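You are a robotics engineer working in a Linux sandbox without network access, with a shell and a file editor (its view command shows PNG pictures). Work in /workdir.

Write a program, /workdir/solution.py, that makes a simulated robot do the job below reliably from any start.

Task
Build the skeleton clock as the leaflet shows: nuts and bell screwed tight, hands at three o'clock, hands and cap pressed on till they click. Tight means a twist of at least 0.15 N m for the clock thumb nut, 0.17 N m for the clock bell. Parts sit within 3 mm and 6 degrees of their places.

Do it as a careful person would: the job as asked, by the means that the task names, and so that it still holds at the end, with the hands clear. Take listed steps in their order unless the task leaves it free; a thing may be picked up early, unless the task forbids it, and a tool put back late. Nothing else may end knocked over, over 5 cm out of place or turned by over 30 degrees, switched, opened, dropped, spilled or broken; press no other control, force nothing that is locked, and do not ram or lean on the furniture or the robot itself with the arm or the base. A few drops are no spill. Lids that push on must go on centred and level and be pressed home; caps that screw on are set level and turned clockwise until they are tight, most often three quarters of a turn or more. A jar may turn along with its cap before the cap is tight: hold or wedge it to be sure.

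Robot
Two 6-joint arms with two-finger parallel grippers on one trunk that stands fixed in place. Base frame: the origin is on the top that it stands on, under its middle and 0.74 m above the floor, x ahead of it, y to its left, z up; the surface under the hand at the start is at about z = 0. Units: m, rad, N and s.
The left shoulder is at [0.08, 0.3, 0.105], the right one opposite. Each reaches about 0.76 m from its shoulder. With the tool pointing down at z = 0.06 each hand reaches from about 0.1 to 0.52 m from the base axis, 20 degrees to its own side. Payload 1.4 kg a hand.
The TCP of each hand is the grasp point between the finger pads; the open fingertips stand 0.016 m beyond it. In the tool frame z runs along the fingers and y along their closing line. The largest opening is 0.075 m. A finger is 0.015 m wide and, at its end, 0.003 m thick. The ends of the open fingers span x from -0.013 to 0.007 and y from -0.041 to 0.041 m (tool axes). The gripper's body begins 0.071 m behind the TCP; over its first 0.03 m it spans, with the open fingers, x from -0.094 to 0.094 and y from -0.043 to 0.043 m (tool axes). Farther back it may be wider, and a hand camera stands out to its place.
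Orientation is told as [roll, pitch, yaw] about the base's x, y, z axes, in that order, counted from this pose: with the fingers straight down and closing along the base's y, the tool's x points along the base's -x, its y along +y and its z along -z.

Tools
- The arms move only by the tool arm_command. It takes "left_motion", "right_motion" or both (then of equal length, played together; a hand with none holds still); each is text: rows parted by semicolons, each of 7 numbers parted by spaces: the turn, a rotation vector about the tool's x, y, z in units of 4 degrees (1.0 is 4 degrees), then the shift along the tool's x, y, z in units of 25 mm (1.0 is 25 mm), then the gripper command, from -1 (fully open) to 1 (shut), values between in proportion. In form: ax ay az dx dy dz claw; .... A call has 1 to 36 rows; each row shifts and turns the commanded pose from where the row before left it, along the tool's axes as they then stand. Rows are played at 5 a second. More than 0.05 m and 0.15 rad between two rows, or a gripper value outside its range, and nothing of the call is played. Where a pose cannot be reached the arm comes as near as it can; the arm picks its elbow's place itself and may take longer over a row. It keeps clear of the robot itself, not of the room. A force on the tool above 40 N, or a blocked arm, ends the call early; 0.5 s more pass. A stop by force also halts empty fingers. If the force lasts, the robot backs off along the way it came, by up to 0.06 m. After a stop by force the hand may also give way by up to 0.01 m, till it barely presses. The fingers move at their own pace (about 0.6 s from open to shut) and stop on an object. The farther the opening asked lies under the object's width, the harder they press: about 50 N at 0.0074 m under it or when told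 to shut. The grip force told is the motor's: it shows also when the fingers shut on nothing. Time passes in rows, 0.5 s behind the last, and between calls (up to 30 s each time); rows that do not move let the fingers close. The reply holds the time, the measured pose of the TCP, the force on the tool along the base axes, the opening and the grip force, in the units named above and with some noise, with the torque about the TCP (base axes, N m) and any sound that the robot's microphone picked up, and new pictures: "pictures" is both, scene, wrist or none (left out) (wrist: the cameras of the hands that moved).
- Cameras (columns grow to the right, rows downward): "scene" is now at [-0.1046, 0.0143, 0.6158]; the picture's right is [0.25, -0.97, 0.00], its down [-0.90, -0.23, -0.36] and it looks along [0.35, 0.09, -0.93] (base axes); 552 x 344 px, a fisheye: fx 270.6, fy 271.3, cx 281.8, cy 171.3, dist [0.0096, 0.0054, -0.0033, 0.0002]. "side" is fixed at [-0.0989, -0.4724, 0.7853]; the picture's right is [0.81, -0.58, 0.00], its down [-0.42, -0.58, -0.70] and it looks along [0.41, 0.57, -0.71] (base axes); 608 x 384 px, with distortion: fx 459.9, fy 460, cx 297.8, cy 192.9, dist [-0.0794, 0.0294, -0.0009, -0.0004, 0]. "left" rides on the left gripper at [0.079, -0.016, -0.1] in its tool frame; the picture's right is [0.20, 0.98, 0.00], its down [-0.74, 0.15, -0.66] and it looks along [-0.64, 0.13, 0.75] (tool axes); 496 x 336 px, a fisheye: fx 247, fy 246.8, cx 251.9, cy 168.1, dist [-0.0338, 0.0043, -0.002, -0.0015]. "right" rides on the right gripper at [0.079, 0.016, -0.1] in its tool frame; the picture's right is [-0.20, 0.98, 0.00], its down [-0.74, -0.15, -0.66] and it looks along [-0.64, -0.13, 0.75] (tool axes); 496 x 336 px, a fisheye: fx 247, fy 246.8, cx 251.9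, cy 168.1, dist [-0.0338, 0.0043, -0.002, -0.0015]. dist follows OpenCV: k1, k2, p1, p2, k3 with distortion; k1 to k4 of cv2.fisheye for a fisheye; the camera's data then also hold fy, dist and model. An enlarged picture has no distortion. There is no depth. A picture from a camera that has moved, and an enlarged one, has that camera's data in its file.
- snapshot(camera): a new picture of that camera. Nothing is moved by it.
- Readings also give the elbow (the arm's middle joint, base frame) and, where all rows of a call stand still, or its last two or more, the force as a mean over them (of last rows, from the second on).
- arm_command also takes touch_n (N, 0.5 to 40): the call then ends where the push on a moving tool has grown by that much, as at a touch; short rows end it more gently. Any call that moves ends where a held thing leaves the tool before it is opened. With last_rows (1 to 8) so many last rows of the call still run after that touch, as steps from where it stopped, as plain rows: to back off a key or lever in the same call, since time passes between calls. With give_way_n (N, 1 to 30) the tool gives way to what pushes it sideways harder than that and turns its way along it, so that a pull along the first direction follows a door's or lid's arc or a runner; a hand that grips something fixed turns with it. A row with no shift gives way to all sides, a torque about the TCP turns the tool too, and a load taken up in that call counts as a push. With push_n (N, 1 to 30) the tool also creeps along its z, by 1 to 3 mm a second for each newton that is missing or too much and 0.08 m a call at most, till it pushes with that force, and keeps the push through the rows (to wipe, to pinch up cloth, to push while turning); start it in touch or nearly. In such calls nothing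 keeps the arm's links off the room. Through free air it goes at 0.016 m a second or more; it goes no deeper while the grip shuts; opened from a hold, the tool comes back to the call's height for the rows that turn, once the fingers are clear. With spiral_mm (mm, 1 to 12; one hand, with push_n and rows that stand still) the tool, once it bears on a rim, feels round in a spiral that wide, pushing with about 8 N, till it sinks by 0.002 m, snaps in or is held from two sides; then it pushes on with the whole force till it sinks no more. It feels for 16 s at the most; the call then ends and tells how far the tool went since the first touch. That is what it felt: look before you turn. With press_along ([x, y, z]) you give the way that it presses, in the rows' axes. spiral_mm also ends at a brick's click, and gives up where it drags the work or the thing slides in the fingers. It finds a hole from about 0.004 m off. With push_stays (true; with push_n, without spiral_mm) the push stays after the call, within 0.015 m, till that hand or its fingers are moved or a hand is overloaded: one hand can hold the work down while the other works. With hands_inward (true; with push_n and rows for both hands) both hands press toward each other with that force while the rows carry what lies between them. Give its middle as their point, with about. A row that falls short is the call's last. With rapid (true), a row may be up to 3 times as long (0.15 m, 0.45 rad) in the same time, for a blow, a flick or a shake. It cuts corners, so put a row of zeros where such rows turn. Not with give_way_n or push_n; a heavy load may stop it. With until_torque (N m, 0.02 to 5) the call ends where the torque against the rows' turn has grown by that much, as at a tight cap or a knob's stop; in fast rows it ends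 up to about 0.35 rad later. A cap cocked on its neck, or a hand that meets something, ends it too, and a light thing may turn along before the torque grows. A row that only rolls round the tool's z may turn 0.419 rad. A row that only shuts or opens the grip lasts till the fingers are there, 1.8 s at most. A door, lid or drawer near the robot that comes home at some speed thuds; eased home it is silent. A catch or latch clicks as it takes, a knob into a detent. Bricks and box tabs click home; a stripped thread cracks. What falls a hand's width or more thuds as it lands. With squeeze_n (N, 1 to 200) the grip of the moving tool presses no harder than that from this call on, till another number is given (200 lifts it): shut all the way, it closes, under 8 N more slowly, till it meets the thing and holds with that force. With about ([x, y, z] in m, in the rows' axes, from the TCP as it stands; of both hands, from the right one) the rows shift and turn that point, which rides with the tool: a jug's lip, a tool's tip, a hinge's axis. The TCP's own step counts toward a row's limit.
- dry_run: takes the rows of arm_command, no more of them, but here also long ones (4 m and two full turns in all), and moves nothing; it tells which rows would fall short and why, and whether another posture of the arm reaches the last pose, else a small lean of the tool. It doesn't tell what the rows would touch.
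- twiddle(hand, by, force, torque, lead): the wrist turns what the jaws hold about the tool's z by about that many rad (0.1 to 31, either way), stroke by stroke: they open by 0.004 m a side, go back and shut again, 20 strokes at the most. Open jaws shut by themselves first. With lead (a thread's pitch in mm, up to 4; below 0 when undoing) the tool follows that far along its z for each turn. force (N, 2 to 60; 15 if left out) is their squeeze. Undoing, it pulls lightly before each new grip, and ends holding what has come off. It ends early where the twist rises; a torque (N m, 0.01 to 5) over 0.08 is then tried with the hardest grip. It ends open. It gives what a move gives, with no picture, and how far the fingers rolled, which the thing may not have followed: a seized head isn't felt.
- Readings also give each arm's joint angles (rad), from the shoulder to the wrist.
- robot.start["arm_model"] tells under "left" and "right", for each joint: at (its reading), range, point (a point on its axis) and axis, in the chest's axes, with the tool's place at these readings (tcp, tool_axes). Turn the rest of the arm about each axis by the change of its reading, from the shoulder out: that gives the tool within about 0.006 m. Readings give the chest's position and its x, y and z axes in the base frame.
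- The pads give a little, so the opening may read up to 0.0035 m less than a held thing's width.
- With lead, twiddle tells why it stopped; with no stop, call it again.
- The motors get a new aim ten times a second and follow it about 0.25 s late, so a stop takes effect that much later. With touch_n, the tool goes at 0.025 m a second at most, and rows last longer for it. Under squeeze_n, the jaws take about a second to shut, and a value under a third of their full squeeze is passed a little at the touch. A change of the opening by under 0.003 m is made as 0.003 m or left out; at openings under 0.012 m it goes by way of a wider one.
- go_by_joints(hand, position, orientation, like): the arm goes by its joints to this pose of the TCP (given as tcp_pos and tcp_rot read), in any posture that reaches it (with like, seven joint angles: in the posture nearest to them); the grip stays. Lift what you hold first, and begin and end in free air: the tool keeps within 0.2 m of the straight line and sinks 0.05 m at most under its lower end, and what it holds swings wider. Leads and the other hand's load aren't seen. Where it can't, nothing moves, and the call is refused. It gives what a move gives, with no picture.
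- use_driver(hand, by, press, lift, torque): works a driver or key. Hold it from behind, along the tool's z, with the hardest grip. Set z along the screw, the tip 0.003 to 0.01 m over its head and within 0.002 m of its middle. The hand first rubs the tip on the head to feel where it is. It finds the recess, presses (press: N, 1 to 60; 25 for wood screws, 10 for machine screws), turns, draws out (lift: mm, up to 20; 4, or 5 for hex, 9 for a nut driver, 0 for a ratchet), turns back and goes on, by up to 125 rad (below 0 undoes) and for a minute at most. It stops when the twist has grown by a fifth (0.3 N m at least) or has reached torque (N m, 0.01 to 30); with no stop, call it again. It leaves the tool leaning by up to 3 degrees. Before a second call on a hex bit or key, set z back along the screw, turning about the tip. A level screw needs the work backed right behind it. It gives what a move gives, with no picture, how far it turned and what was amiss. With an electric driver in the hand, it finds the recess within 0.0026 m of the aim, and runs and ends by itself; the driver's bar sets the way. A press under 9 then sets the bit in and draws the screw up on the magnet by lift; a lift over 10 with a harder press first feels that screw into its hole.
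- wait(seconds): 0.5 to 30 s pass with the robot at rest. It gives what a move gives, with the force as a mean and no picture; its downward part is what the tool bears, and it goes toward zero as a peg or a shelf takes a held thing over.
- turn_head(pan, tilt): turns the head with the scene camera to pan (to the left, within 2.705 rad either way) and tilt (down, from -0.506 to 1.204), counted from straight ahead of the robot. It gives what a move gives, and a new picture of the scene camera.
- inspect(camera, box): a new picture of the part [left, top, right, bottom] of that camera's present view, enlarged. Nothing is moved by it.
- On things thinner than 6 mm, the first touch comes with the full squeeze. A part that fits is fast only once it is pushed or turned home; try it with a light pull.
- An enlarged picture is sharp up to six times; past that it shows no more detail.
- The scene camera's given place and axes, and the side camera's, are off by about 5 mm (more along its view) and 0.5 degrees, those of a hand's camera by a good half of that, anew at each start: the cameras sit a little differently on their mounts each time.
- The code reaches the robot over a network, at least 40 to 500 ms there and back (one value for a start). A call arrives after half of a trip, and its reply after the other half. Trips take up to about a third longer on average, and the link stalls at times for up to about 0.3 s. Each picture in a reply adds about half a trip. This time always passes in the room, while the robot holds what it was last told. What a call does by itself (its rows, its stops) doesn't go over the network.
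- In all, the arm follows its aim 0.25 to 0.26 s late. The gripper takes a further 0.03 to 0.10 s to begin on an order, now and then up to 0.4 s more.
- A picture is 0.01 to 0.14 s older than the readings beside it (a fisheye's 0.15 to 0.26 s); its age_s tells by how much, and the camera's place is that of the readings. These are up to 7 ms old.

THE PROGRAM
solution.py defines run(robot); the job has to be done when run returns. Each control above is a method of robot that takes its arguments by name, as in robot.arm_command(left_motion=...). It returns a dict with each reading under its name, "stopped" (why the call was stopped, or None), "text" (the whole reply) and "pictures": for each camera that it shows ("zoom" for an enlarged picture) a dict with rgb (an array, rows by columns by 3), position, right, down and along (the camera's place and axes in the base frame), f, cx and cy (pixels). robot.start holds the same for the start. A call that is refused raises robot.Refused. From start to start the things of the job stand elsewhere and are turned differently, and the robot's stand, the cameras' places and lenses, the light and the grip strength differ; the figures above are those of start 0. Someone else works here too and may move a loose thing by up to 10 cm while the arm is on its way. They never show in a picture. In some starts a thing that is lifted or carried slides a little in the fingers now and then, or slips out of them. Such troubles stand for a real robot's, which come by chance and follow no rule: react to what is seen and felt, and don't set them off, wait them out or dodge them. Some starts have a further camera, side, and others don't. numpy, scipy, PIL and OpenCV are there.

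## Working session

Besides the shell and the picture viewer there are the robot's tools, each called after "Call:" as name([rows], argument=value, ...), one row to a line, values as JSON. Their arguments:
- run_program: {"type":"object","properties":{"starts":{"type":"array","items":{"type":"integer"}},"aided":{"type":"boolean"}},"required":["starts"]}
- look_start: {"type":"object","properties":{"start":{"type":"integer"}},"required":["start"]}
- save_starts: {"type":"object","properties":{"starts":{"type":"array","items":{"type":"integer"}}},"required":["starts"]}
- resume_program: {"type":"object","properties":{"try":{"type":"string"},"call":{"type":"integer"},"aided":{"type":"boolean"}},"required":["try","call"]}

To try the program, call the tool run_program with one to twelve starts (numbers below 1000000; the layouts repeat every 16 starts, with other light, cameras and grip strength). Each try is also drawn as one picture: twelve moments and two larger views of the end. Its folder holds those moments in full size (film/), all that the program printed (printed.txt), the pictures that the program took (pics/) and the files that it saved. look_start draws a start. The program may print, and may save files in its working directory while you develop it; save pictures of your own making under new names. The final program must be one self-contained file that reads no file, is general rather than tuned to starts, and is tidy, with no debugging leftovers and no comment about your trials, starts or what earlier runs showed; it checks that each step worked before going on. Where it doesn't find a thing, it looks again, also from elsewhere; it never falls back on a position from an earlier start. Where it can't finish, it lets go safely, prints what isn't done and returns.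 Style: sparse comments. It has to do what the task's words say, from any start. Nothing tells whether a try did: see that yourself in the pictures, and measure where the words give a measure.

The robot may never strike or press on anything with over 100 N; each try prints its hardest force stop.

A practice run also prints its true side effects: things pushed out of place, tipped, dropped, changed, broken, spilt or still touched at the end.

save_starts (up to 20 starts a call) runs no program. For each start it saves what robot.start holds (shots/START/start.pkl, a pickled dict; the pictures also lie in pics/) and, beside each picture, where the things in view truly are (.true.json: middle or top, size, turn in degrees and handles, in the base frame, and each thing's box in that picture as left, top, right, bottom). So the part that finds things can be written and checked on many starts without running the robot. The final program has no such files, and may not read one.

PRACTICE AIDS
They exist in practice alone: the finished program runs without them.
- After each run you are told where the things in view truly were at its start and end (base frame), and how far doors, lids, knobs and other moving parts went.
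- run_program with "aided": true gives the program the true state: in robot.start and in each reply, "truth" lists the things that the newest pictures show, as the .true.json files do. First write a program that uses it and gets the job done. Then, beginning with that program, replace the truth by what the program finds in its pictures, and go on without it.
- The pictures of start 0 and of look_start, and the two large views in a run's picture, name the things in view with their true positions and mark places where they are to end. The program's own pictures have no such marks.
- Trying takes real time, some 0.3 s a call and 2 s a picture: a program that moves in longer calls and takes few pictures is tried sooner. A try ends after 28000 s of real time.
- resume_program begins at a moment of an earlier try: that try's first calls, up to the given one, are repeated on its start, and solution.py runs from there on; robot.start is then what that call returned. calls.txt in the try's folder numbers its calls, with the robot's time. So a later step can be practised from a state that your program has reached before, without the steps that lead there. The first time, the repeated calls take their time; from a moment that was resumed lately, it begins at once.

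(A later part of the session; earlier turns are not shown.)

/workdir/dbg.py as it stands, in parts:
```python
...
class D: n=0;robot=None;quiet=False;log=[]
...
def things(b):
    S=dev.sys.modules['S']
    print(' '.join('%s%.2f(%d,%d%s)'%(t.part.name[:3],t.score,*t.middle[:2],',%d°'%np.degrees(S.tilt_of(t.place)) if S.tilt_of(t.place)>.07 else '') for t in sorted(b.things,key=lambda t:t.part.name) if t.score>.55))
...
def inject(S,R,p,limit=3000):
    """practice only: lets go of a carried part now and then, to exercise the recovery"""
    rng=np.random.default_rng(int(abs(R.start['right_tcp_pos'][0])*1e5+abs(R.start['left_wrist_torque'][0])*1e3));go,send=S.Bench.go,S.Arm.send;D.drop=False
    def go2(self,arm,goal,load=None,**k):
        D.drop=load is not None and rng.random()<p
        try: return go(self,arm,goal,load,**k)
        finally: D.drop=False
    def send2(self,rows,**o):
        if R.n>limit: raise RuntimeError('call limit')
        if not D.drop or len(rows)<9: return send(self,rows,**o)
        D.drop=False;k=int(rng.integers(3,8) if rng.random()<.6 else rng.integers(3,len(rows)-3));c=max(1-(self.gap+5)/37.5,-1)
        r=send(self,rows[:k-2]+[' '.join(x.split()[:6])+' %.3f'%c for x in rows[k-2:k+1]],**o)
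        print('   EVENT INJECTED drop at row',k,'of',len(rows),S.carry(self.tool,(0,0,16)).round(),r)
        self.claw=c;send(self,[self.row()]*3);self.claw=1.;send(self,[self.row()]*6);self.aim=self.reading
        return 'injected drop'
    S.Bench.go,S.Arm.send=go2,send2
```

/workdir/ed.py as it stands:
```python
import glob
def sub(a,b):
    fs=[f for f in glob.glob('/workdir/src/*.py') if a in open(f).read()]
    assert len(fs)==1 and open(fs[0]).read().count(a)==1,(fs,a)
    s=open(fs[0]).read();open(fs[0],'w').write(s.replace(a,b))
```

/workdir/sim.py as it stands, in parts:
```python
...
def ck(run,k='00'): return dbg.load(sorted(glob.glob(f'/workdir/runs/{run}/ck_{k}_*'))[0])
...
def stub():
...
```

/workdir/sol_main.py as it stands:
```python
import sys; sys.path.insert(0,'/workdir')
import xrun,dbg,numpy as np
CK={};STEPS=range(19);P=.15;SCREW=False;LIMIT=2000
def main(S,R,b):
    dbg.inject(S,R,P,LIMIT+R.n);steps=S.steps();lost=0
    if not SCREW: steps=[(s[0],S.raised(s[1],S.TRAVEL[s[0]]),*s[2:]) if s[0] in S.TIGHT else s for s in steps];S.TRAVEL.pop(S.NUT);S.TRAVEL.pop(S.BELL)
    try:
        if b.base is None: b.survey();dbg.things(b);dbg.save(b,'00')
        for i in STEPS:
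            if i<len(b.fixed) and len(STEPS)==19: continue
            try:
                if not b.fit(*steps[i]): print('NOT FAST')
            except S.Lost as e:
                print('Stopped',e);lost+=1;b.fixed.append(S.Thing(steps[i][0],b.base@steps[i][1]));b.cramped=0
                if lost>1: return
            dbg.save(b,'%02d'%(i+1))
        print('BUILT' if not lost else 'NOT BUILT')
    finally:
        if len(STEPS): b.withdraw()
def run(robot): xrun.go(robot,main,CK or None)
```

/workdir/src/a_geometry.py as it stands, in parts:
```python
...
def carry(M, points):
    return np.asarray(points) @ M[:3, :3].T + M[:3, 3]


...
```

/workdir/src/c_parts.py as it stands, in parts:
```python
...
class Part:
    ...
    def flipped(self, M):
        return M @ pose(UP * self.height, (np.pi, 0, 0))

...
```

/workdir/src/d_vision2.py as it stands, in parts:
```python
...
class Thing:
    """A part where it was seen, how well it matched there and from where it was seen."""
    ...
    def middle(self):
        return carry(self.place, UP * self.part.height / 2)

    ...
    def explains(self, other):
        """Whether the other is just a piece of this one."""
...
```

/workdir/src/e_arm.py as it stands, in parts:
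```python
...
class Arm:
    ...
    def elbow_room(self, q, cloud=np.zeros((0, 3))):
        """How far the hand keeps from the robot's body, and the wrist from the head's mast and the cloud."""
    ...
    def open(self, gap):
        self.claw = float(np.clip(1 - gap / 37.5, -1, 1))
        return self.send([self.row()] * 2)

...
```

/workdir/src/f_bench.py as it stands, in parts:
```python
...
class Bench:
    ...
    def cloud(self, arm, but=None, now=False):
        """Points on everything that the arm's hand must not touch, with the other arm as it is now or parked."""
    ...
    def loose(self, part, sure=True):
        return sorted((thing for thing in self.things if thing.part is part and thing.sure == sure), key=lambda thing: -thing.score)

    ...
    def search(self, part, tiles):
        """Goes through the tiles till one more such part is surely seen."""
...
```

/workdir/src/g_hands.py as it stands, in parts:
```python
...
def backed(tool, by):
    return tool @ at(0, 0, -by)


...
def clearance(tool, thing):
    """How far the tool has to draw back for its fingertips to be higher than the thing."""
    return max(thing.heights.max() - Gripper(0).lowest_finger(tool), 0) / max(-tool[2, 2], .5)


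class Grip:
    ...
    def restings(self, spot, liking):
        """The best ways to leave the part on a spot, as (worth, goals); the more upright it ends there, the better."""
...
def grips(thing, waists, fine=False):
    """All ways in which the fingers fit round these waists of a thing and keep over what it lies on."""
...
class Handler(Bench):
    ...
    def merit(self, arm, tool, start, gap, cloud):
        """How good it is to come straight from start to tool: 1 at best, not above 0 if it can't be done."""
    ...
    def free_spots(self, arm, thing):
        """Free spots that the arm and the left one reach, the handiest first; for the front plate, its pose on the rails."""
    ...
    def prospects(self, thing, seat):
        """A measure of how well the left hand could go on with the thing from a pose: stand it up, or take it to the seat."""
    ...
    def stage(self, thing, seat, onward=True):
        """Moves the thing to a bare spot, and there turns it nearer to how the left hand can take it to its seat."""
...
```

```bash
cd /workdir && export OMP_NUM_THREADS=1 OPENBLAS_NUM_THREADS=1 && cat > p5.py <<'E'
from ed import sub
sub("""                if not any(map(thing.resembles, self.ghosts)) and not any(other.explains(thing) for other in built):""",
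"""                if not (thing.at_mast or any(map(thing.resembles, self.ghosts)) or any(other.explains(thing) for other in built)):""")
sub("""    def resembles(self, other):""","""    @property
    def at_mast(self):
        \"\"\"The round foot of the head's mast looks much like a part.\"\"\"
        return norm(self.middle[:2]) < 35

    def resembles(self, other):""")
sub("""        if not seen or seen.score < .56 + .08 * (part.colour == 'black') or any(map(seen.is_within, self.fixed + self.loose(part))):""",
"""        least = .64 if part.colour == 'black' else .57
        if not seen or seen.score < least or seen.at_mast or any(map(seen.is_within, self.fixed + self.loose(part))):""")
E
python p5.py; ls -d runs/04[2-8]_*/ck_00* | cut -d/ -f2 | tr '\n' ' '; timeout 570 python sim.py 042_start64 042_start65 042_start66 042_start67 042_start68 042_start69 042_start70 042_start71 2>&1 | cut -c1-700
```

```text
042_start64 042_start65 042_start66 042_start67 042_start68 042_start69 042_start70 042_start71 043_start72 043_start73 043_start74 043_start75 044_start76 044_start77 044_start78 044_start79 047_start80 047_start82 048_start84 048_start85 048_start97 048_start99 042_start64 bar:L.10/.93 | bra:L.18/.93 | cop:L.10/.93 | esc:L.10/.92 | anc:L.10/.99 | pil:L.18/.91 | pil:L.18/.92 | pil:L.10/.93 | pil:L.40/.84 | fro:L.18/.82 | thu:L.10/.96 sw35 | thu:L-.05/.96 sw35 | thu:R-.20/.98 put L-.20/.78 sw35 | thu:R-.20/.97 put L-.20/.78 sw35 | bel:L.18/.95 sw35 sw14 | dia:R-.20/.77 put L.10/.70 | hou:L-.20/.77 | min:R.10/.98 put L-.20/.92 | cap:R-.20/.14 put Trying again: there is no clear way. put put put put put
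042_start65 bar:L.10/.93 | bra:L.25/.90 | cop:L.32/.71 | esc:L-.20/.80 | anc:L.18/1.00 | pil:L.18/.94 | pil:L.18/.93 | pil:L.18/.84 | pil:L.25/.95 | fro:L.18/.97 | thu:L.18/.98 sw35 | thu:L.10/1.00 sw35 | thu:L.10/.78 sw35 | thu:L.10/.95 sw35 | bel:L-.35/.39 sw35 sw14 | dia:R.32/.90 put6 L.18/.98 | hou:R-.05/.96 put L.10/.66 | min:L-.20/.75 | cap:R.25/.97 put129 R.10/.84 put90 L.70/.98 put17 L.10/1.00
042_start66 bar:L-.05/.93 | bra:L.40/.78 | cop:L.10/.93 | esc:L.25/.92 | anc:L.18/1.00 | pil:L.18/.96 | pil:L.18/.96 | pil:L.18/1.00 | pil:L.32/.97 | fro:L.10/.96 | thu:L-.20/.68 sw35 | thu:L.10/.93 sw35 | thu:L.10/.93 sw35 | thu:L.10/.93 sw35 | bel:L.40/.94 sw35 sw14 | dia:L.55/.74 | hou:L.10/.26 | min:L.10/.39 | cap:L-.20/.93
042_start67 bar:L.10/.99 | bra:L.25/.92 | cop:L-.05/.44 | esc:L.18/.94 | anc:L-.05/.41 | pil:L.25/.96 | pil:L.18/.93 | pil:L.18/.94 | pil:L-.48/.41 | fro:L.18/.97 | thu:L-.35/.85 sw35 | thu:L.10/.89 sw35 | thu:R-.05/.95 put L-.05/.92 sw35 | thu:FAIL Lost('the thumb nut is not to be found') | bel:L.55/.99 sw35 sw14 | dia:R.40/.94 put17 L.18/.94 | hou:L-.35/.67 | min:R.10/.97 put L.18/.79 | cap:R-.05/.79 put L.10/.77
042_start68 bar:L.25/.97 | bra:L.25/.97 | cop:L.10/.94 | esc:L.18/.94 | anc:L.25/.80 | pil:L-.35/.73 | pil:L.18/.99 | pil:L.18/.98 | pil:L.18/.95 | fro:L.25/.80 | thu:L.18/.93 sw35 | thu:L-.20/.85 sw35 | thu:L-.20/.41 sw35 | thu:L-.35/.75 sw35 | bel:L.25/.95 sw35 sw14 | dia:R.10/.85 put L.18/.94 | hou:R.10/.98 put L.18/.86 | min:L.32/.69 | cap:R-.05/.97 put L.10/.77
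042_start69 bar:L-.05/.98 | bra:L-.35/.72 | cop:L-.20/.65 | esc:L.40/.92 | anc:FAIL Lost('the anchor is not to be found') | pil:L.32/.91 | pil:L.25/.96 | pil:L.18/.98 | pil:L.18/.97 | fro:L.25/.97 | thu:L.25/.98 sw35 | thu:L-.20/.88 sw35 | thu:R-.05/.89 put L-.20/.92 sw35 | thu:R-.05/.93 put L-.20/.95 sw35 | bel:L.70/.97 put L.25/.85 sw35 sw14 | dia:R.10/.87 put L.18/.95 | hou:R-.05/.97 put L.18/.65 | min:R.10/.93 put L.18/.98 | cap:R.18/.39 put135 R.10/.83 put101 R-.20/.93 put90 L.55/.95 put28
042_start70 bar:L.10/.91 | bra:L.25/.95 | cop:L.10/.89 | esc:L.18/.92 | anc:L.18/.99 | pil:L.25/.72 | pil:L.25/.96 | pil:L.18/.93 | pil:L.18/.94 | fro:L.18/.97 | thu:L.18/1.00 sw35 | thu:L.18/.91 sw35 | thu:L.10/.94 sw35 | thu:L.10/.62 sw35 | bel:L.40/1.00 sw35 sw14 | dia:R.25/.99 put6 L.18/.98 | hou:R.10/.92 put L.10/.73 | min:R.10/.98 put L.18/.98 | cap:R-.20/.96 put L.10/.61
042_start71 bar:L-.05/.93 | bra:L.25/.95 | cop:L-.59/.90 put79 L-.48/.82 put L.10/.99 | esc:L.10/.94 | anc:L.18/.99 | pil:L.18/.83 | pil:L.18/.93 | pil:L.18/.94 | pil:L.25/.95 | fro:L.10/.96 | thu:L.18/.98 sw35 | thu:L.10/1.00 sw35 | thu:L.10/.84 sw35 | thu:L.10/1.00 sw35 | bel:L.40/.99 sw35 sw14 | dia:R.25/.87 put6 L.18/.79 | hou:L-.05/.71 | min:L.32/.77 | cap:L.10/.94
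```

```bash
cd /workdir && export OMP_NUM_THREADS=1 OPENBLAS_NUM_THREADS=1 && cat > a18.py <<'E'
import sim,numpy as np,sys
S=sim.S;sim.stub();b=sim.ck(sys.argv[1]);part=getattr(S,sys.argv[2])
t=b.loose(part)[0];print(t.middle.round())
f0=S.Arm.allows
def allows(self,path):
    r=[self.elbow_room(q) for q in path];print('allows',np.round(r[:6]),round(min(r)),int(np.argmin(r)),len(r));return f0(self,path)
S.Arm.allows=allows
try: b.stage(t,b.base)
except Exception as e: print(repr(e))
A=b.right;print(A.q.round(2),A.elbow_room(A.q),S.carry(A.tool,(0,0,16)).round())
E
python a18.py 042_start64 CAP | tail -20; timeout 500 python sim.py 043_start72 043_start73 043_start74 043_start75 044_start76 044_start77 044_start78 044_start79 047_start80 048_start99 2>&1 | sed 's/ sw35//g' | cut -c1-700
```

```text
allows [-2.  5. 16. 19. 22. 25.] -2 0 90
allows [-2.  5. 16. 19. 22. 25.] -2 0 97
allows [-2.  5. 16. 19. 22. 25.] -2 0 107
allows [-2.  5. 16. 19. 22. 25.] -2 0 108
allows [-2.  5. 16. 19. 22. 25.] -2 0 62
allows [-2.  3.  7. 11. 15. 20.] -2 0 25
allows [-2. -1. -2. -5.  3. 10.] -5 3 33
allows [-2. -1. -2. -5.  2. 10.] -5 3 36
allows [-2. -1. -2. -5.  6. 19.] -5 3 71
allows [-2. -1. -2. -5. 10. 25.] -5 3 63
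allows [-2. -1. -2. -5. -4.  3.] -5 3 78
allows [-2. -1. -2. -5. -4.  2.] -5 3 83
allows [-2. -1. -2. -5. -4.  8.] -5 3 66
allows [-2. -1. -2. -5. -5. -1.] -5 3 34
allows [-2. -1. -2. -5. -5. -1.] -5 3 37
allows [-2. -1. -2. -5. -5. -1.] -5 3 77
allows [-2. -1. -2. -5. -5. -1.] -5 3 69
allows [-2. -1. -2. -5. -5. -1.] -5 3 78
Trouble('there is no clear way')
[ 0.33 -0.38  2.48  1.26  1.52  0.31] -1.9381415740821026 [ 127. -255.   35.]
```

```bash
cd /workdir && python - <<'E'
s=open('dbg.py').read()
s=s.replace("D.drop=load is not None and rng.random()<p\n","D.drop=load is not None and rng.random()<(D.plate if self.held is S.PLATE and p else p)\n        if D.drop and self.held is S.PLATE: D.plate=0\n").replace("D.drop=False\n    def go2","D.drop=False;D.plate=.5\n    def go2")
open('dbg.py','w').write(s)
E
sed -i 's/P=.15;SCREW=False;LIMIT=2000/P=.08;SCREW=False;LIMIT=2100/' sol_main.py && cp sol_main.py solution.py && python build.py && cat rep.py | head -30
```

```text
undefined set()
unused set()
unused attrs {'reply', 'force'}
final.py 2096 lines; longest 145
"""compact report of a run: python rep.py 038 [start]"""
import sys,glob,re
for d in sorted(glob.glob(f'/workdir/runs/{sys.argv[1]}_start{sys.argv[2] if len(sys.argv)>2 else "*"}')):
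    try: L=open(d+'/out.txt').read().split('\n')
    except FileNotFoundError: continue
    print('#####',d.split('/')[-1],len(L),'lines');out=[];last='';ck=''
    for l in L:
        if l.startswith('== checkpoint'): ck=l.split()[2];last=l
        elif l.startswith(('Trying','Searching','NOT','BUILT','S.','While','Not','Stop','Trace','The ')) or 'Error' in l or 'EVENT' in l and ' snap ' not in l or '  STOP' in l:
            if 'injected drop' in l or 'left the tool; the commanded pose is now the measured one.' in l or 'thud [' in re.sub(' +',' ',l): continue
            out.append(f'{ck}: '+re.sub(' +',' ',l.replace('Trying again: ',''))[:110])
    n=int(sys.argv[3]) if len(sys.argv)>3 else 14
    print('\n'.join(out if len(out)<=n else out[:n-4]+['...%d more'%(len(out)-n)]+out[-4:]));print(last)
```

Call:
run_program(starts=[115,102,103,104], aided=true)

```text
start 115: the program ran to its end; ended at 3725 s after 2102 calls; force stops 0; side effects: none; picture: runs/051_start115/film.png
truly, at the start (base frame, m): spring barrel middle [0.363, 0.442, 0.018], turned 140.0 degrees; large brass wheel middle [0.446, 0.336, 0.027], turned -58.0 degrees; copper wheel middle [0.158, 0.318, 0.019], turned 79.0 degrees; steel escape wheel middle [0.178, 0.513, 0.021], turned -100.0 degrees; blue anchor middle [0.118, 0.182, 0.021], turned 65.0 degrees; clock pillar middle [0.252, 0.34, 0.032], turned -96.0 degrees; clock pillar middle [0.439, 0.254, 0.022], turned -130.0 degrees; clock pillar middle [0.343, 0.35, 0.032], turned -69.0 degrees; clock pillar middle [0.343, 0.27, 0.008], turned 0.0 degrees; front plate middle [0.356, -0.048, 0.014], turned -94.0 degrees; enamel clock face middle [0.431, -0.261, 0.01], turned -172.0 degrees; clock thumb nut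 middle [0.22, -0.031, 0.007], turned 130.0 degrees; clock thumb nut middle [0.057, 0.079, 0.007], turned 124.0 degrees; clock thumb nut middle [0.228, -0.196, 0.007], turned -115.0 degrees; clock thumb nut middle [0.116, -0.159, 0.007], turned -32.0 degrees; short hour hand middle [0.212, -0.08, 0.005], turned 12.0 degrees
truly, at the end (base frame, m): spring barrel middle [0.252, 0.131, 0.033], turned 45.0 degrees; large brass wheel middle [0.295, 0.13, 0.042], turned -11.0 degrees; copper wheel middle [0.322, 0.103, 0.044], turned -94.0 degrees; steel escape wheel middle [0.344, 0.13, 0.046], turned -116.0 degrees; blue anchor middle [0.368, 0.13, 0.046], turned -90.0 degrees; clock pillar middle [0.38, 0.075, 0.047], turned 159.0 degrees; clock pillar middle [0.23, 0.075, 0.047], turned -117.0 degrees; clock pillar middle [0.38, 0.185, 0.047], turned -80.0 degrees; clock pillar middle [0.23, 0.185, 0.047], turned -108.0 degrees; front plate middle [0.305, 0.13, 0.071], turned -90.0 degrees; enamel clock face middle [0.295, 0.131, 0.075], turned -90.0 degrees; clock thumb nut middle [0.38, 0.185, 0.085], turned 80.0 degrees; clock thumb nut middle [0.38, 0.075, 0.085], turned -178.0 degrees; clock thumb nut middle [0.23, 0.185, 0.085], turned 95.0 degrees; clock thumb nut middle [0.23, 0.075, 0.085], turned -45.0 degrees; short hour hand middle [0.212, -0.08, 0.005], turned 12.0 degrees

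start 102: the program ran to its end; ended at 2987 s after 1685 calls; force stops 0; side effects: none; picture: runs/051_start102/film.png
truly, at the start (base frame, m): spring barrel middle [0.367, 0.535, 0.008], turned 173.0 degrees; large brass wheel middle [0.467, 0.405, 0.017], turned 83.0 degrees; copper wheel middle [0.453, 0.318, 0.019], turned -136.0 degrees; steel escape wheel middle [0.258, 0.518, 0.021], turned -83.0 degrees; blue anchor middle [0.112, 0.467, 0.021], turned -16.0 degrees; clock pillar middle [0.037, 0.467, 0.022], turned -33.0 degrees; clock pillar middle [0.145, 0.201, 0.022], turned 55.0 degrees; clock pillar middle [0.35, 0.312, 0.032], turned 131.0 degrees; clock pillar middle [0.272, 0.251, 0.032], turned -31.0 degrees; front plate middle [0.381, -0.047, 0.014], turned -87.0 degrees; enamel clock face middle [0.414, -0.248, 0.015], turned -84.0 degrees; clock thumb nut middle [0.115, 0.032, 0.007], turned 43.0 degrees; clock thumb nut middle [0.164, 0.056, 0.007], turned -147.0 degrees; clock thumb nut middle [0.188, -0.011, 0.007], turned -99.0 degrees; clock thumb nut middle [0.059, -0.071, 0.007], turned 68.0 degrees; short hour hand middle [0.173, -0.119, 0.005], turned -156.0 degrees
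truly, at the end (base frame, m): spring barrel middle [0.252, 0.13, 0.033], turned 98.0 degrees; large brass wheel middle [0.295, 0.13, 0.042], turned -38.0 degrees; copper wheel middle [0.322, 0.103, 0.044], turned 87.0 degrees; steel escape wheel middle [0.344, 0.13, 0.046], turned -155.0 degrees; blue anchor middle [0.368, 0.13, 0.046], turned -90.0 degrees; clock pillar middle [0.38, 0.185, 0.047], turned 167.0 degrees; clock pillar middle [0.38, 0.075, 0.047], turned 39.0 degrees; clock pillar middle [0.23, 0.185, 0.047], turned 26.0 degrees; clock pillar middle [0.23, 0.075, 0.047], turned -137.0 degrees; front plate middle [0.304, 0.13, 0.071], turned -90.0 degrees; enamel clock face middle [0.294, 0.13, 0.075], turned -90.0 degrees; clock thumb nut middle [0.38, 0.185, 0.085], turned 43.0 degrees; clock thumb nut middle [0.38, 0.075, 0.085], turned 165.0 degrees; clock thumb nut middle [0.23, 0.075, 0.085], turned -120.0 degrees; clock thumb nut middle [0.23, 0.185, 0.085], turned 130.0 degrees; short hour hand middle [0.295, 0.119, 0.088], turned -90.0 degrees

start 103: the program ran to its end; ended at 2498 s after 1358 calls; force stops 0; side effects: none; picture: runs/051_start103/film.png
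truly, at the start (base frame, m): spring barrel middle [0.206, 0.618, 0.008], turned 86.0 degrees; large brass wheel middle [0.397, 0.544, 0.027], turned 21.0 degrees; copper wheel middle [0.077, 0.449, 0.019], turned -34.0 degrees; steel escape wheel middle [0.364, 0.375, 0.031], turned 158.0 degrees; blue anchor middle [0.356, 0.098, 0.021], turned -134.0 degrees; clock pillar middle [-0.002, 0.486, 0.022], turned -71.0 degrees; clock pillar middle [0.305, 0.622, 0.022], turned 66.0 degrees; clock pillar middle [0.295, 0.491, 0.032], turned -90.0 degrees; clock pillar middle [0.146, 0.211, 0.022], turned 24.0 degrees; front plate middle [0.39, 0.057, 0.014], turned -91.0 degrees; enamel clock face middle [0.502, -0.087, 0.011], turned -167.0 degrees; clock thumb nut middle [0.22, 0.067, 0.007], turned 143.0 degrees; clock thumb nut middle [0.104, 0.131, 0.007], turned -48.0 degrees; clock thumb nut middle [0.113, -0.01, 0.007], turned -119.0 degrees; clock thumb nut middle [0.227, 0.017, 0.007], turned 67.0 degrees; short hour hand middle [0.248, -0.084, 0.005], turned 52.0 degrees
truly, at the end (base frame, m): spring barrel middle [0.253, 0.23, 0.033], turned -20.0 degrees; large brass wheel middle [0.295, 0.23, 0.042], turned -93.0 degrees; copper wheel middle [0.322, 0.203, 0.044], turned 170.0 degrees; steel escape wheel middle [0.344, 0.231, 0.046], turned 53.0 degrees; blue anchor middle [0.368, 0.23, 0.046], turned -91.0 degrees; clock pillar middle [0.38, 0.285, 0.047], turned -147.0 degrees; clock pillar middle [0.229, 0.286, 0.047], turned -34.0 degrees; clock pillar middle [0.23, 0.176, 0.047], turned 140.0 degrees; clock pillar middle [0.379, 0.175, 0.047], turned 9.0 degrees; front plate middle [0.305, 0.231, 0.071], turned -90.0 degrees; enamel clock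 face middle [0.295, 0.23, 0.075], turned -90.0 degrees; clock thumb nut middle [0.38, 0.285, 0.085], turned -159.0 degrees; clock thumb nut middle [0.38, 0.175, 0.085], turned -32.0 degrees; clock thumb nut middle [0.23, 0.176, 0.085], turned -104.0 degrees; clock thumb nut middle [0.23, 0.286, 0.085], turned 137.0 degrees; short hour hand middle [0.294, 0.219, 0.088], turned -91.0 degrees

start 104: the program ran to its end; ended at 2770 s after 1950 calls; force stops 0; side effects: none; picture: runs/051_start104/film.png
truly, at the start (base frame, m): spring barrel middle [0.097, 0.504, 0.008], turned 61.0 degrees; large brass wheel middle [0.411, 0.353, 0.027], turned 119.0 degrees; copper wheel middle [0.416, 0.265, 0.029], turned -99.0 degrees; steel escape wheel middle [0.253, 0.285, 0.031], turned 4.0 degrees; blue anchor middle [0.172, 0.192, 0.021], turned -92.0 degrees; clock pillar middle [0.562, 0.379, 0.022], turned -11.0 degrees; clock pillar middle [0.171, 0.381, 0.008], turned -92.0 degrees; clock pillar middle [0.174, 0.532, 0.022], turned 44.0 degrees; clock pillar middle [0.5, 0.343, 0.022], turned 83.0 degrees; front plate middle [0.401, -0.055, 0.014], turned -99.0 degrees; enamel clock face middle [0.4, -0.21, 0.013], turned -79.0 degrees; clock thumb nut middle [0.265, -0.041, 0.007], turned 31.0 degrees; clock thumb nut middle [0.201, -0.001, 0.007], turned -121.0 degrees; clock thumb nut middle [0.168, -0.092, 0.007], turned -92.0 degrees; clock thumb nut middle [0.148, -0.225, 0.007], turned 56.0 degrees; short hour hand middle [0.178, -0.14, 0.005], turned -85.0 degrees
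truly, at the end (base frame, m): spring barrel middle [0.253, 0.13, 0.033], turned 105.0 degrees; large brass wheel middle [0.294, 0.13, 0.042], turned -14.0 degrees; copper wheel middle [0.322, 0.103, 0.044], turned -137.0 degrees; steel escape wheel middle [0.344, 0.13, 0.046], turned -26.0 degrees; blue anchor middle [0.369, 0.13, 0.046], turned -90.0 degrees; clock pillar middle [0.23, 0.075, 0.047], turned -38.0 degrees; clock pillar middle [0.125, 0.051, 0.008], turned -97.0 degrees; clock pillar middle [0.38, 0.075, 0.047], turned -152.0 degrees; clock pillar middle [0.38, 0.185, 0.047], turned 12.0 degrees; front plate middle [0.401, -0.055, 0.014], turned -99.0 degrees; enamel clock face middle [0.4, -0.21, 0.013], turned -79.0 degrees; clock thumb nut middle [0.265, -0.041, 0.007], turned 31.0 degrees; clock thumb nut middle [0.201, -0.001, 0.007], turned -121.0 degrees; clock thumb nut middle [0.168, -0.092, 0.007], turned -92.0 degrees; clock thumb nut middle [0.148, -0.225, 0.007], turned 56.0 degrees; short hour hand middle [0.178, -0.14, 0.005], turned -85.0 degrees
```

```bash
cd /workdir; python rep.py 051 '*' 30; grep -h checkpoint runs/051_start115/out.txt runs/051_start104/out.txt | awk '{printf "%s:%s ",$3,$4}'
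```

```text
##### 051_start102 767 lines
03: the escape wheel is not where it was.
03: Searching for the escape wheel.
03: Searching for the escape wheel.
03: Searching for the escape wheel.
03: Searching for the escape wheel.
03: Searching for the escape wheel.
13:  EVENT INJECTED drop at row 6 of 32 [104. -38. 135.] None
13: there is no clear way.
18: the cap lies otherwise than it seemed.
19: BUILT
== checkpoint 19 1683 t=2981 cpu=695
##### 051_start103 819 lines
02: the copper wheel is not where it was.
08:  EVENT INJECTED drop at row 3 of 22 [321. 602. 117.] None
13:  EVENT INJECTED drop at row 6 of 22 [272. 97. 143.] None
14:  EVENT INJECTED drop at row 8 of 17 [498. 311. 128.] None
19: BUILT
== checkpoint 19 1356 t=2491 cpu=454
##### 051_start104 822 lines
02:  EVENT INJECTED drop at row 20 of 27 [326. 110. 129.] None
04: the anchor is not where it was.
04: there is no way to take the anchor.
04:  EVENT INJECTED drop at row 5 of 12 [144. 46. 52.] None
04: there is no way to take the anchor.
04: the anchor does not come within reach.
04:  EVENT 976 None stopped in row 5 (left hand): the held thing left the tool; the commanded pose i [140. 13. 94.
08:  EVENT INJECTED drop at row 12 of 25 [225. 129. 126.] None
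08:  EVENT 1353 None stopped in row 8 (left hand): the held thing left the tool; the commanded pose i [188. 74. 14
08:  STOP 0 (135, 135, [300]) -3.0 q [1.55 0.1 1.92 1.08 1.94 1.67] elbow -6.0 tip [100. 23. 58.] goal [-0.04 -1.5
08: a pose is out of reach.
08: the right arm does not get out of the way.
08: the right arm does not get out of the way.
08: the right arm does not get out of the way.
08: the right arm does not get out of the way.
08: the right arm does not get out of the way.
08: the right arm does not get out of the way.
08: the right arm does not get out of the way.
08: the right arm does not get out of the way.
08: the right arm does not get out of the way.
08: the right arm does not get out of the way.
08: the right arm does not get out of the way.
08: the right arm does not get out of the way.
08: the right arm does not get out of the way.
08: the right arm does not get out of the way.
08: the right arm does not get out of the way.
...21 more
09: the right arm does not get out of the way.
09: the right arm does not get out of the way.
09: Stopped the front plate does not get into its place
09: While withdrawing: the right arm does not get out of the way.
== checkpoint 09 1635 t=2168 cpu=980
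##### 051_start115 1100 lines
09:  EVENT INJECTED drop at row 11 of 16 [301. 130. 119.] None
12:  EVENT 882 None stopped in row 4 (left hand): the held thing left the tool; the commanded pose i [147. 8. 99.]
12: the thumb nut does not come within reach.
12: the thumb nut does not come within reach.
12:  EVENT 1213 None stopped in row 22 (left hand): the held thing left the tool; the commanded pose [159. 35. 36.
12:  EVENT INJECTED drop at row 6 of 14 [162. 35. 76.] None
12: the thumb nut does not come within reach.
12:  EVENT INJECTED drop at row 6 of 13 [158. 41. 48.] None
12:  EVENT INJECTED drop at row 9 of 14 [158. 36. 17.] None
12:  EVENT INJECTED drop at row 5 of 13 [161. 35. 76.] None
14:  EVENT 1947 thud stopped in row 7 (left hand): the held thing left the tool; the commanded pose i [538. 383. 1
15:  EVENT INJECTED drop at row 6 of 44 [ 358. -126. 73.] None
16: Traceback (most recent call last):
16:  if R.n>limit: raise RuntimeError('call limit')
16: RuntimeError: call limit
16: Traceback (most recent call last):
16:  if R.n>limit: raise RuntimeError('call limit')
16: RuntimeError: call limit
== checkpoint 16 2086 t=3700 cpu=1176
00:301 01:332 02:368 03:397 04:425 05:460 06:490 07:518 08:555 09:662 10:774 11:806 12:835 13:1862 14:1925 15:1997 16:2086 00:298 01:330 02:368 03:447 04:483 05:1100 06:1135 07:1176 08:1209 09:1635 
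```

```bash
cd /workdir && cat > lg.py <<'E'
"""python lg.py RUN from_ck to_ck [n] [skip]: terse log"""
import sys,re
L=open(f'runs/{sys.argv[1]}/out.txt').read().split('\n');on=False;out=[];last=''
for l in L:
    if l.startswith('== checkpoint '+sys.argv[3]): break
    if on and not re.search(r'miss \[|_base|_hold|shut tip|_locate|   bare|TRUE.*zzz',l):
        l=re.sub(r' +',' ',l);l=re.sub(r'(_examine .*?/0) \[.*\]',r'\1',l);l=re.sub(r'lag \[.*gap',r'gap',l).replace('. ',' ').replace('.]',']')[:130]
        if l!=last: out.append(l)
        last=l
    on|=l.startswith('== checkpoint '+sys.argv[2])
k=int(sys.argv[5]) if len(sys.argv)>5 else 0
print('\n'.join(out[k:k+int(sys.argv[4])]));print(len(out),'lines')
E
python lg.py 051_start115 12 13 75
```

```text
plan thumb nut [ 122 -158 11] 0.83 tilt 1 merit 0.13
plan thumb nut [ 235 -197 9] 0.85 tilt 1 merit 0.0
pick right thumb nut [ 122 -158 11] tilt 1 waist 0 lean 0.10 merit 0.85
put [145 5 0] tilt 0 lean 0.10 merit 0.99
 862 set down tip [146.8 5.4 8.1] gap 22.4 stopped in row 3 (right hand): the force
 TRUE 863 ck thumb nut [141 4 7] tilt 0 yaw 8.0
plan thumb nut [147 5 11] 1.0 tilt 0 merit 0.91
pick left thumb nut [147 5 11] tilt 0 waist 0 lean 0.10 merit 0.93
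 TRUE 882 ck thumb nut [118 26 7] tilt 180 yaw 72.0
 EVENT 882 None stopped in row 4 (left hand): the held thing left the tool; the commanded pose i [147 8 99]
Trying again: stopped in row 4 (left hand): the held thing left the tool; the commanded pose is now the measured one.
 0897_examine thumb 0.74/0 tilt180
plan thumb nut [125 26 9] 0.74 tilt 180 merit 0.0
plan thumb nut [ 235 -197 9] 0.85 tilt 1 merit 0.0
pick left thumb nut [125 26 9] tilt 180 waist 0 lean 0.10 merit 0.93
put [160 35 14] tilt 180 lean 0.11 merit 0.02
 917 set down tip [160.2 34.6 2.3] gap 22.0 stopped in row 3 (left hand): the force 
 0928_examine thumb 0.69/0 tilt180
plan thumb nut [159 38 9] 0.69 tilt 180 merit 0.0
plan thumb nut [ 235 -197 9] 0.85 tilt 1 merit 0.0
pick left thumb nut [159 38 9] tilt 180 waist 0 lean 0.10 merit 0.98
put [160 35 14] tilt 180 lean 0.09 merit 0.02
 949 set down tip [158.7 36.1 2.8] gap 22.0 stopped in row 3 (left hand): the force 
 TRUE 950 ck thumb nut [152 37 7] tilt 180 yaw 60.0
 0960_examine thumb 0.72/0 tilt179
plan thumb nut [159 37 8] 0.72 tilt 179 merit 0.0
plan thumb nut [ 235 -197 9] 0.85 tilt 1 merit 0.0
pick left thumb nut [159 37 8] tilt 179 waist 0 lean 0.10 merit 0.99
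put [160 35 14] tilt 180 lean 0.08 merit 0.02
 977 set down tip [158.7 35.7 3.3] gap 22.4 stopped in row 3 (left hand): the force 
 0988_examine thumb 0.71/0 tilt180
plan thumb nut [159 38 7] 0.71 tilt 180 merit 0.0
plan thumb nut [ 235 -197 9] 0.85 tilt 1 merit 0.0
pick left thumb nut [159 38 7] tilt 180 waist 0 lean 0.10 merit 0.98
put [160 35 14] tilt 180 lean 0.09 merit 0.02
 1005 set down tip [159.4 35.9 2.9] gap 22.4 stopped in row 3 (left hand): the force 
 1016_examine thumb 0.72/0 tilt179
plan thumb nut [159 37 8] 0.72 tilt 179 merit 0.0
plan thumb nut [ 235 -197 9] 0.85 tilt 1 merit 0.0
pick left thumb nut [159 37 8] tilt 179 waist 0 lean 0.10 merit 1.00
put [160 35 14] tilt 180 lean 0.07 merit 0.02
 1034 set down tip [159.4 35.9 3.4] gap 22.0 stopped in row 3 (left hand): the force 
 1045_examine thumb 0.73/0 tilt179
Trying again: the thumb nut does not come within reach.
plan thumb nut [159 38 6] 0.73 tilt 179 merit 0.0
plan thumb nut [ 235 -197 9] 0.85 tilt 1 merit 0.0
pick left thumb nut [159 38 6] tilt 179 waist 0 lean 0.10 merit 0.99
put [160 35 15] tilt 180 lean 0.08 merit 0.02
 1066 set down tip [160.3 36.9 2.1] gap 22.8 stopped in row 3 (left hand): the force 
 1077_examine thumb 0.74/0 tilt179
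plan thumb nut [161 38 8] 0.74 tilt 179 merit 0.0
plan thumb nut [ 235 -197 9] 0.85 tilt 1 merit 0.0
pick left thumb nut [161 38 8] tilt 179 waist 0 lean 0.10 merit 0.99
put [160 35 14] tilt 180 lean 0.09 merit 0.02
 1096 set down tip [158.6 35.4 3.2] gap 22.4 stopped in row 3 (left hand): the force 
 1107_examine thumb 0.73/0 tilt180
plan thumb nut [158 37 9] 0.73 tilt 180 merit 0.0
plan thumb nut [ 235 -197 9] 0.85 tilt 1 merit 0.0
pick left thumb nut [158 37 9] tilt 180 waist 0 lean 0.10 merit 0.98
put [160 35 14] tilt 180 lean 0.09 merit 0.02
 1125 set down tip [157.9 36.5 3.0] gap 22.8 stopped in row 3 (left hand): the force 
 1136_examine thumb 0.73/0 tilt179
plan thumb nut [158 37 6] 0.73 tilt 179 merit 0.0
plan thumb nut [ 235 -197 9] 0.85 tilt 1 merit 0.0
pick left thumb nut [158 37 6] tilt 179 waist 0 lean 0.10 merit 0.99
put [160 35 14] tilt 180 lean 0.08 merit 0.02
 1156 set down tip [159.1 36.0 3.3] gap 22.0 stopped in row 3 (left hand): the force 
 1167_examine thumb 0.71/0 tilt178
plan thumb nut [159 37 9] 0.71 tilt 178 merit 0.0
plan thumb nut [ 235 -197 9] 0.85 tilt 1 merit 0.0
pick left thumb nut [159 37 9] tilt 178 waist 0 lean 0.10 merit 0.85
put [160 35 14] tilt 180 lean 0.07 merit 0.02
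 1187 set down tip [159.0 36.9 4.1] gap 22.4 stopped in row 3 (left hand): the force 
 1198_examine thumb 0.73/0 tilt179
Trying again: the thumb nut does not come within reach.
208 lines
```

```bash
cd /workdir && python lg.py 051_start115 12 13 300 75 | grep -v "^plan\|set down" | tail -42; export OMP_NUM_THREADS=1 OPENBLAS_NUM_THREADS=1; cat > a19.py <<'E'
import sim,numpy as np,sys,time
from itertools import islice
S=sim.S;sim.stub();b=sim.ck('051_start115','12');part=S.NUT
b.things=[t for t in b.things if S.norm(t.middle[:2]-(122,-158))>20]
t=S.Thing(part,part.flipped(S.at(159,37,0)));b.things.append(t)
liking=b.prospects(t,b.base);gs=S.grips(t,part.waists);A=b.left;cloud=b.cloud(A,t)
print(len(gs))
for lean in S.LEANS:
    g=[g for g in gs if abs(-np.arcsin((t.place@g.grasp)[2,0])-lean)<.02]
    if not g: print(lean,'none');continue
    ms=[]
    for x in g:
        tool=t.place@x.grasp;ms.append(b.merit(A,tool,S.backed(tool,S.clearance(tool,t)+12),36,cloud))
    print(lean,len(g),'best merit %.2f'%max(ms),'n',sum(m>.05 for m in ms),[(round(w,3),round(np.degrees(f.args[0]))) for w,_,f in g[0].restings(np.array([160,35,0.]),liking)[:3]])
print([s[:2].tolist() for s in islice(b.free_spots(A,t),16)])
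E
python a19.py | sed 's/np.float64//g'
```

```text
 1525_examine thumb 0.73/0 tilt179
Trying again: the thumb nut does not come within reach.
pick left thumb nut [160 38 9] tilt 179 waist 0 lean 0.10 merit 0.98
put [160 35 15] tilt 180 lean 0.08 merit 0.02
 1555_examine thumb 0.73/0 tilt179
pick left thumb nut [159 37 9] tilt 179 waist 0 lean 0.10 merit 0.98
put [160 35 15] tilt 180 lean 0.07 merit 0.02
 1585_examine thumb 0.73/0 tilt179
pick left thumb nut [159 37 9] tilt 179 waist 0 lean 0.10 merit 0.98
put [160 35 14] tilt 180 lean 0.08 merit 0.02
 1615_examine thumb 0.73/0 tilt178
pick left thumb nut [160 36 7] tilt 178 waist 0 lean 0.10 merit 0.99
put [160 35 14] tilt 180 lean 0.07 merit 0.02
 1646_examine thumb 0.71/0 tilt179
pick left thumb nut [161 37 7] tilt 179 waist 0 lean 0.10 merit 1.00
put [160 35 15] tilt 180 lean 0.08 merit 0.02
 EVENT INJECTED drop at row 6 of 13 [158 41 48] None
Trying again: injected drop.
 1677_examine thumb 0.72/0 tilt178
pick left thumb nut [159 36 9] tilt 178 waist 0 lean 0.10 merit 0.98
put [160 35 14] tilt 180 lean 0.07 merit 0.02
 TRUE 1696 ck thumb nut [158 33 7] tilt 180 yaw -24.0
 EVENT INJECTED drop at row 9 of 14 [158 36 17] None
Trying again: injected drop.
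 1715_examine thumb 0.71/0 tilt178
pick left thumb nut [165 33 8] tilt 178 waist 0 lean 0.10 merit 0.99
put [160 35 14] tilt 180 lean 0.05 merit 0.02
 1748_examine thumb 0.73/0 tilt179
pick left thumb nut [161 38 8] tilt 179 waist 0 lean 0.10 merit 1.00
put [160 35 15] tilt 180 lean 0.08 merit 0.02
 TRUE 1762 ck thumb nut [124 -6 12] tilt 90 yaw -34.0
 EVENT INJECTED drop at row 5 of 13 [161 35 76] None
Trying again: injected drop.
 1793_examine thumb 0.78/0 tilt90
pick right thumb nut [132 -5 16] tilt 90 waist 0 lean 0.39 merit 0.98
put [148 4 4] tilt 28 lean -0.67 merit 0.46
 1833_examine thumb 0.86/0 tilt2
pick left thumb nut [147 5 12] tilt 2 waist 0 lean 0.10 merit 0.98
 1858 entered 3.2 tip [237.4 75.2 84.7] gap 22.0 stopped in row 3 (left hand): the force 
 TRUE 1859 ck thumb nut [230 75 85] tilt 0 yaw -45.0
 1862_seated thumb 0.91/149 [0.7 -0.2 0.5 -0.0 0.1 0.0] tilt0
208 lines
336
0.1 24 best merit 1.00 n 12 [((0.023), -180), ((0.021), 174), ((0.021), -174)]
0.18 24 best merit 1.00 n 14 [((0.022), -180), ((0.02), -174), ((0.02), 174)]
0.25 24 best merit 1.00 n 14 [((0.021), -180), ((0.02), -174), ((0.019), 174)]
0.32 24 best merit 1.00 n 14 [((0.02), -180), ((0.019), -174), ((0.018), 174)]
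-0.05 24 best merit 1.00 n 10 [((0.022), -180), ((0.02), 174), ((0.02), -174)]
0.4 24 best merit 1.00 n 7 [((0.088), -101), ((0.019), -180), ((0.018), -174)]
-0.2 24 best merit 0.97 n 7 [((0.02), -180), ((0.019), 174), ((0.018), -174)]
0.55 24 best merit 1.00 n 5 [((0.09), -96), ((0.085), -101), ((0.017), -180)]
-0.35 24 best merit 0.61 n 3 [((0.018), -180), ((0.017), 174), ((0.016), -174)]
0.7 24 best merit 0.99 n 5 [((0.093), -90), ((0.088), -96), ((0.084), -84)]
-0.48 24 best merit -1.00 n 0 [((0.094), 96), ((0.089), 101), ((0.017), -180)]
-0.6 24 best merit -1.00 n 0 [((0.097), 90), ((0.092), 96), ((0.087), 101)]
0.85 24 best merit -1.00 n 0 [((0.091), -90), ((0.086), -96), ((0.082), -84)]
-0.8 none
-0.95 none
1.0 24 best merit -1.00 n 0 [((0.089), -90), ((0.084), -96), ((0.081), -84)]
[[160.0, 35.0], [115.0, 20.0], [190.0, 5.0], [145.0, -10.0], [130.0, 65.0], [100.0, -25.0], [160.0, 95.0], [235.0, -10.0], [130.0, 545.0], [175.0, 515.0], [100.0, 95.0], [130.0, -55.0], [175.0, -40.0], [160.0, 140.0], [100.0, 515.0], [175.0, 470.0]]
```

```bash
cd /workdir && python lg.py 051_start104 04 05 120 | grep -v "^plan\|set down" | head -75; echo ......; python lg.py 051_start104 08 09 48 | grep -v "^plan"; grep "  STOP" runs/051_start104/out.txt
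```

```text
pick left anchor [187 199 20] tilt 0 waist 0 lean 0.18 merit 0.97
 TRUE 486 blue anchor [177 117 12] tilt 90 yaw -135.0
 0526_examine anchor 0.72/0 tilt90
Trying again: the anchor is not where it was.
 0535_examine anchor 0.71/0 tilt90
Trying again: there is no way to take the anchor.
pick left anchor [183 122 7] tilt 90 waist 1 lean 0.45 merit 0.20
put [140 55 7] tilt 90 lean 0.45 merit 0.06
 TRUE 558 blue anchor [141 28 12] tilt 90 yaw -165.0
 0568_examine anchor 0.70/0 tilt90
pick left anchor [147 33 7] tilt 90 waist 1 lean 0.55 merit 1.00
put [140 55 7] tilt 90 lean 0.55 merit 0.06
 0597_examine anchor 0.71/0 tilt90
pick left anchor [147 32 7] tilt 90 waist 1 lean 0.55 merit 1.00
put [140 55 11] tilt 96 lean 0.46 merit 0.05
 TRUE 618 blue anchor [142 24 12] tilt 90 yaw -164.0
 0628_examine anchor 0.69/0 tilt90
pick left anchor [147 30 8] tilt 90 waist 1 lean 0.55 merit 0.99
put [140 55 11] tilt 96 lean 0.46 merit 0.05
 0660_examine anchor 0.71/0 tilt89
pick left anchor [147 30 7] tilt 89 waist 1 lean 0.55 merit 0.98
put [140 55 11] tilt 96 lean 0.44 merit 0.05
 TRUE 675 blue anchor [210 32 12] tilt 90 yaw 98.0
 EVENT INJECTED drop at row 5 of 12 [144 46 52] None
Trying again: injected drop.
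 0694_examine anchor 0.69/0 tilt90
pick left anchor [217 37 8] tilt 90 waist 0 lean -0.20 merit 0.36
put [128 25 7] tilt 73 lean 0.08 merit 0.09
 TRUE 715 blue anchor [133 26 12] tilt 90 yaw -56.0
 0725_examine anchor 0.70/0 tilt91
 0734_examine anchor 0.72/0 tilt90
Trying again: there is no way to take the anchor.
pick left anchor [140 34 8] tilt 90 waist 1 lean 0.25 merit 0.16
put [145 14 8] tilt 90 lean 0.25 merit 0.13
 TRUE 756 blue anchor [137 30 12] tilt 90 yaw -1.0
 0766_examine anchor 0.73/0 tilt91
pick left anchor [144 36 7] tilt 91 waist 1 lean 0.10 merit 0.85
put [145 14 8] tilt 90 lean 0.09 merit 0.12
 0799_examine anchor 0.73/0 tilt90
pick left anchor [145 36 8] tilt 90 waist 1 lean 0.10 merit 0.91
put [145 14 8] tilt 90 lean 0.10 merit 0.12
 0832_examine anchor 0.75/0 tilt90
pick left anchor [146 35 7] tilt 90 waist 1 lean 0.10 merit 0.92
put [145 14 7] tilt 90 lean 0.09 merit 0.13
 0862_examine anchor 0.74/0 tilt91
pick left anchor [146 36 7] tilt 91 waist 1 lean 0.10 merit 0.95
put [145 14 8] tilt 90 lean 0.09 merit 0.12
 0894_examine anchor 0.72/0 tilt90
Trying again: the anchor does not come within reach.
pick left anchor [145 36 5] tilt 90 waist 1 lean 0.10 merit 0.90
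put [145 14 7] tilt 90 lean 0.10 merit 0.13
 0926_examine anchor 0.65/0 tilt90
pick left anchor [144 35 6] tilt 90 waist 1 lean 0.10 merit 0.87
put [145 14 7] tilt 90 lean 0.09 merit 0.13
 0959_examine anchor 0.73/0 tilt91
pick left anchor [145 37 7] tilt 91 waist 1 lean 0.10 merit 0.92
put [145 14 8] tilt 90 lean 0.08 merit 0.12
 TRUE 976 blue anchor [145 53 16] tilt 136 yaw -16.0
 EVENT 976 None stopped in row 5 (left hand): the held thing left the tool; the commanded pose i [140 13 94]
Trying again: stopped in row 5 (left hand): the held thing left the tool; the commanded pose is now the measured one.
 0991_examine anchor 0.72/0 tilt135
pick right anchor [153 56 22] tilt 135 waist 1 lean 0.70 merit 1.00
put [162 25 8] tilt 73 lean -0.39 merit 0.13
 TRUE 1016 blue anchor [132 27 9] tilt 66 yaw -120.0
 1028_examine anchor 0.77/0 tilt66
pick left anchor [143 33 17] tilt 66 waist 0 lean 0.68 merit 0.64
put [147 34 1] tilt 6 lean -0.35 merit 0.63
 TRUE 1052 blue anchor [135 34 21] tilt 0 yaw -122.0
 1062_examine anchor 0.73/0 tilt1
pick left anchor [148 38 25] tilt 1 waist 0 lean 0.18 merit 0.97
 1092 entered 8.6 tip [383.5 136.0 90.9] gap 12.9 
 TRUE 1097 blue anchor [369 130 46] tilt 0 yaw -90.0
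 1100_seated anchor 0.73/382 [0.8 -0.1 -0.0 0.1 0.7 0.3] tilt0
107 lines
......
pick left pillar [179 389 8] tilt 90 waist 0 lean -0.05 merit 0.97
put [145 13 9] tilt 90 lean -0.04 merit 0.12
 TRUE 1231 clock pillar [226 250 14] tilt 104 yaw 33.0
 EVENT INJECTED drop at row 12 of 25 [225 129 126] None
Trying again: injected drop.
 1265_examine pillar 0.76/0 tilt105
pick left pillar [233 256 14] tilt 105 waist 0 lean 0.17 merit 0.89
put [209 519 9] tilt 90 lean 0.46 merit 0.13
 1289 set down tip [174.6 535.8 5.8] gap 16.8 stopped in row 3 (left hand): the force 
 TRUE 1290 clock pillar [180 517 8] tilt 90 yaw -120.0
 1300_examine pillar 0.73/0 tilt90
pick left pillar [190 525 8] tilt 90 waist 0 lean -0.60 merit 0.94
put [145 37 1] tilt 6 lean 0.86 merit 0.78
 1325 set down tip [145.0 28.7 39.8] gap 15.7 stopped in row 4 (left hand): the force 
 TRUE 1326 clock pillar [138 27 22] tilt 0 yaw -22.0
 1336_examine pillar 0.82/0 tilt0
pick left pillar [146 34 25] tilt 0 waist 0 lean 0.18 merit 0.97
 TRUE 1353 clock pillar [125 51 8] tilt 90 yaw -97.0
 EVENT 1353 None stopped in row 8 (left hand): the held thing left the tool; the commanded pose i [188 74 146]
Trying again: stopped in row 8 (left hand): the held thing left the tool; the commanded pose is now the measured one.
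 1368_examine pillar 0.84/0 tilt90
pick right pillar [133 57 9] tilt 90 waist 0 lean 0.40 merit 0.67
 STOP 0 (135, 135, [300]) -3.0 q [1.55 0.1 1.92 1.08 1.94 1.67] elbow -6.0 tip [100 23 58] goal [-0.04 -1.5 2.69 1.5 0.89 0.26] le
Trying again: a pose is out of reach.
pick left pillar [133 57 9] tilt 90 waist 0 lean -0.05 merit 0.78
 no go: there is no clear way
Trying again: the right arm does not get out of the way.
pick left pillar [133 57 9] tilt 90 waist 0 lean -0.05 merit 0.78
 no go: there is no clear way
Trying again: the right arm does not get out of the way.
pick left pillar [133 57 9] tilt 90 waist 0 lean -0.05 merit 0.78
 no go: there is no clear way
Trying again: the right arm does not get out of the way.
pick left pillar [133 57 9] tilt 90 waist 0 lean -0.05 merit 0.78
 no go: there is no clear way
Trying again: the right arm does not get out of the way.
pick left pillar [133 57 9] tilt 90 waist 0 lean -0.05 merit 0.78
 no go: there is no clear way
98 lines
   STOP 0 (135, 135, [300]) -3.0 q [1.55 0.1  1.92 1.08 1.94 1.67] elbow -6.0 tip [100.  23.  58.] goal [-0.04 -1.5   2.69  1.5   0.89  0.26] least -46 [[0.061, -0.2541, 0.3678]]
```

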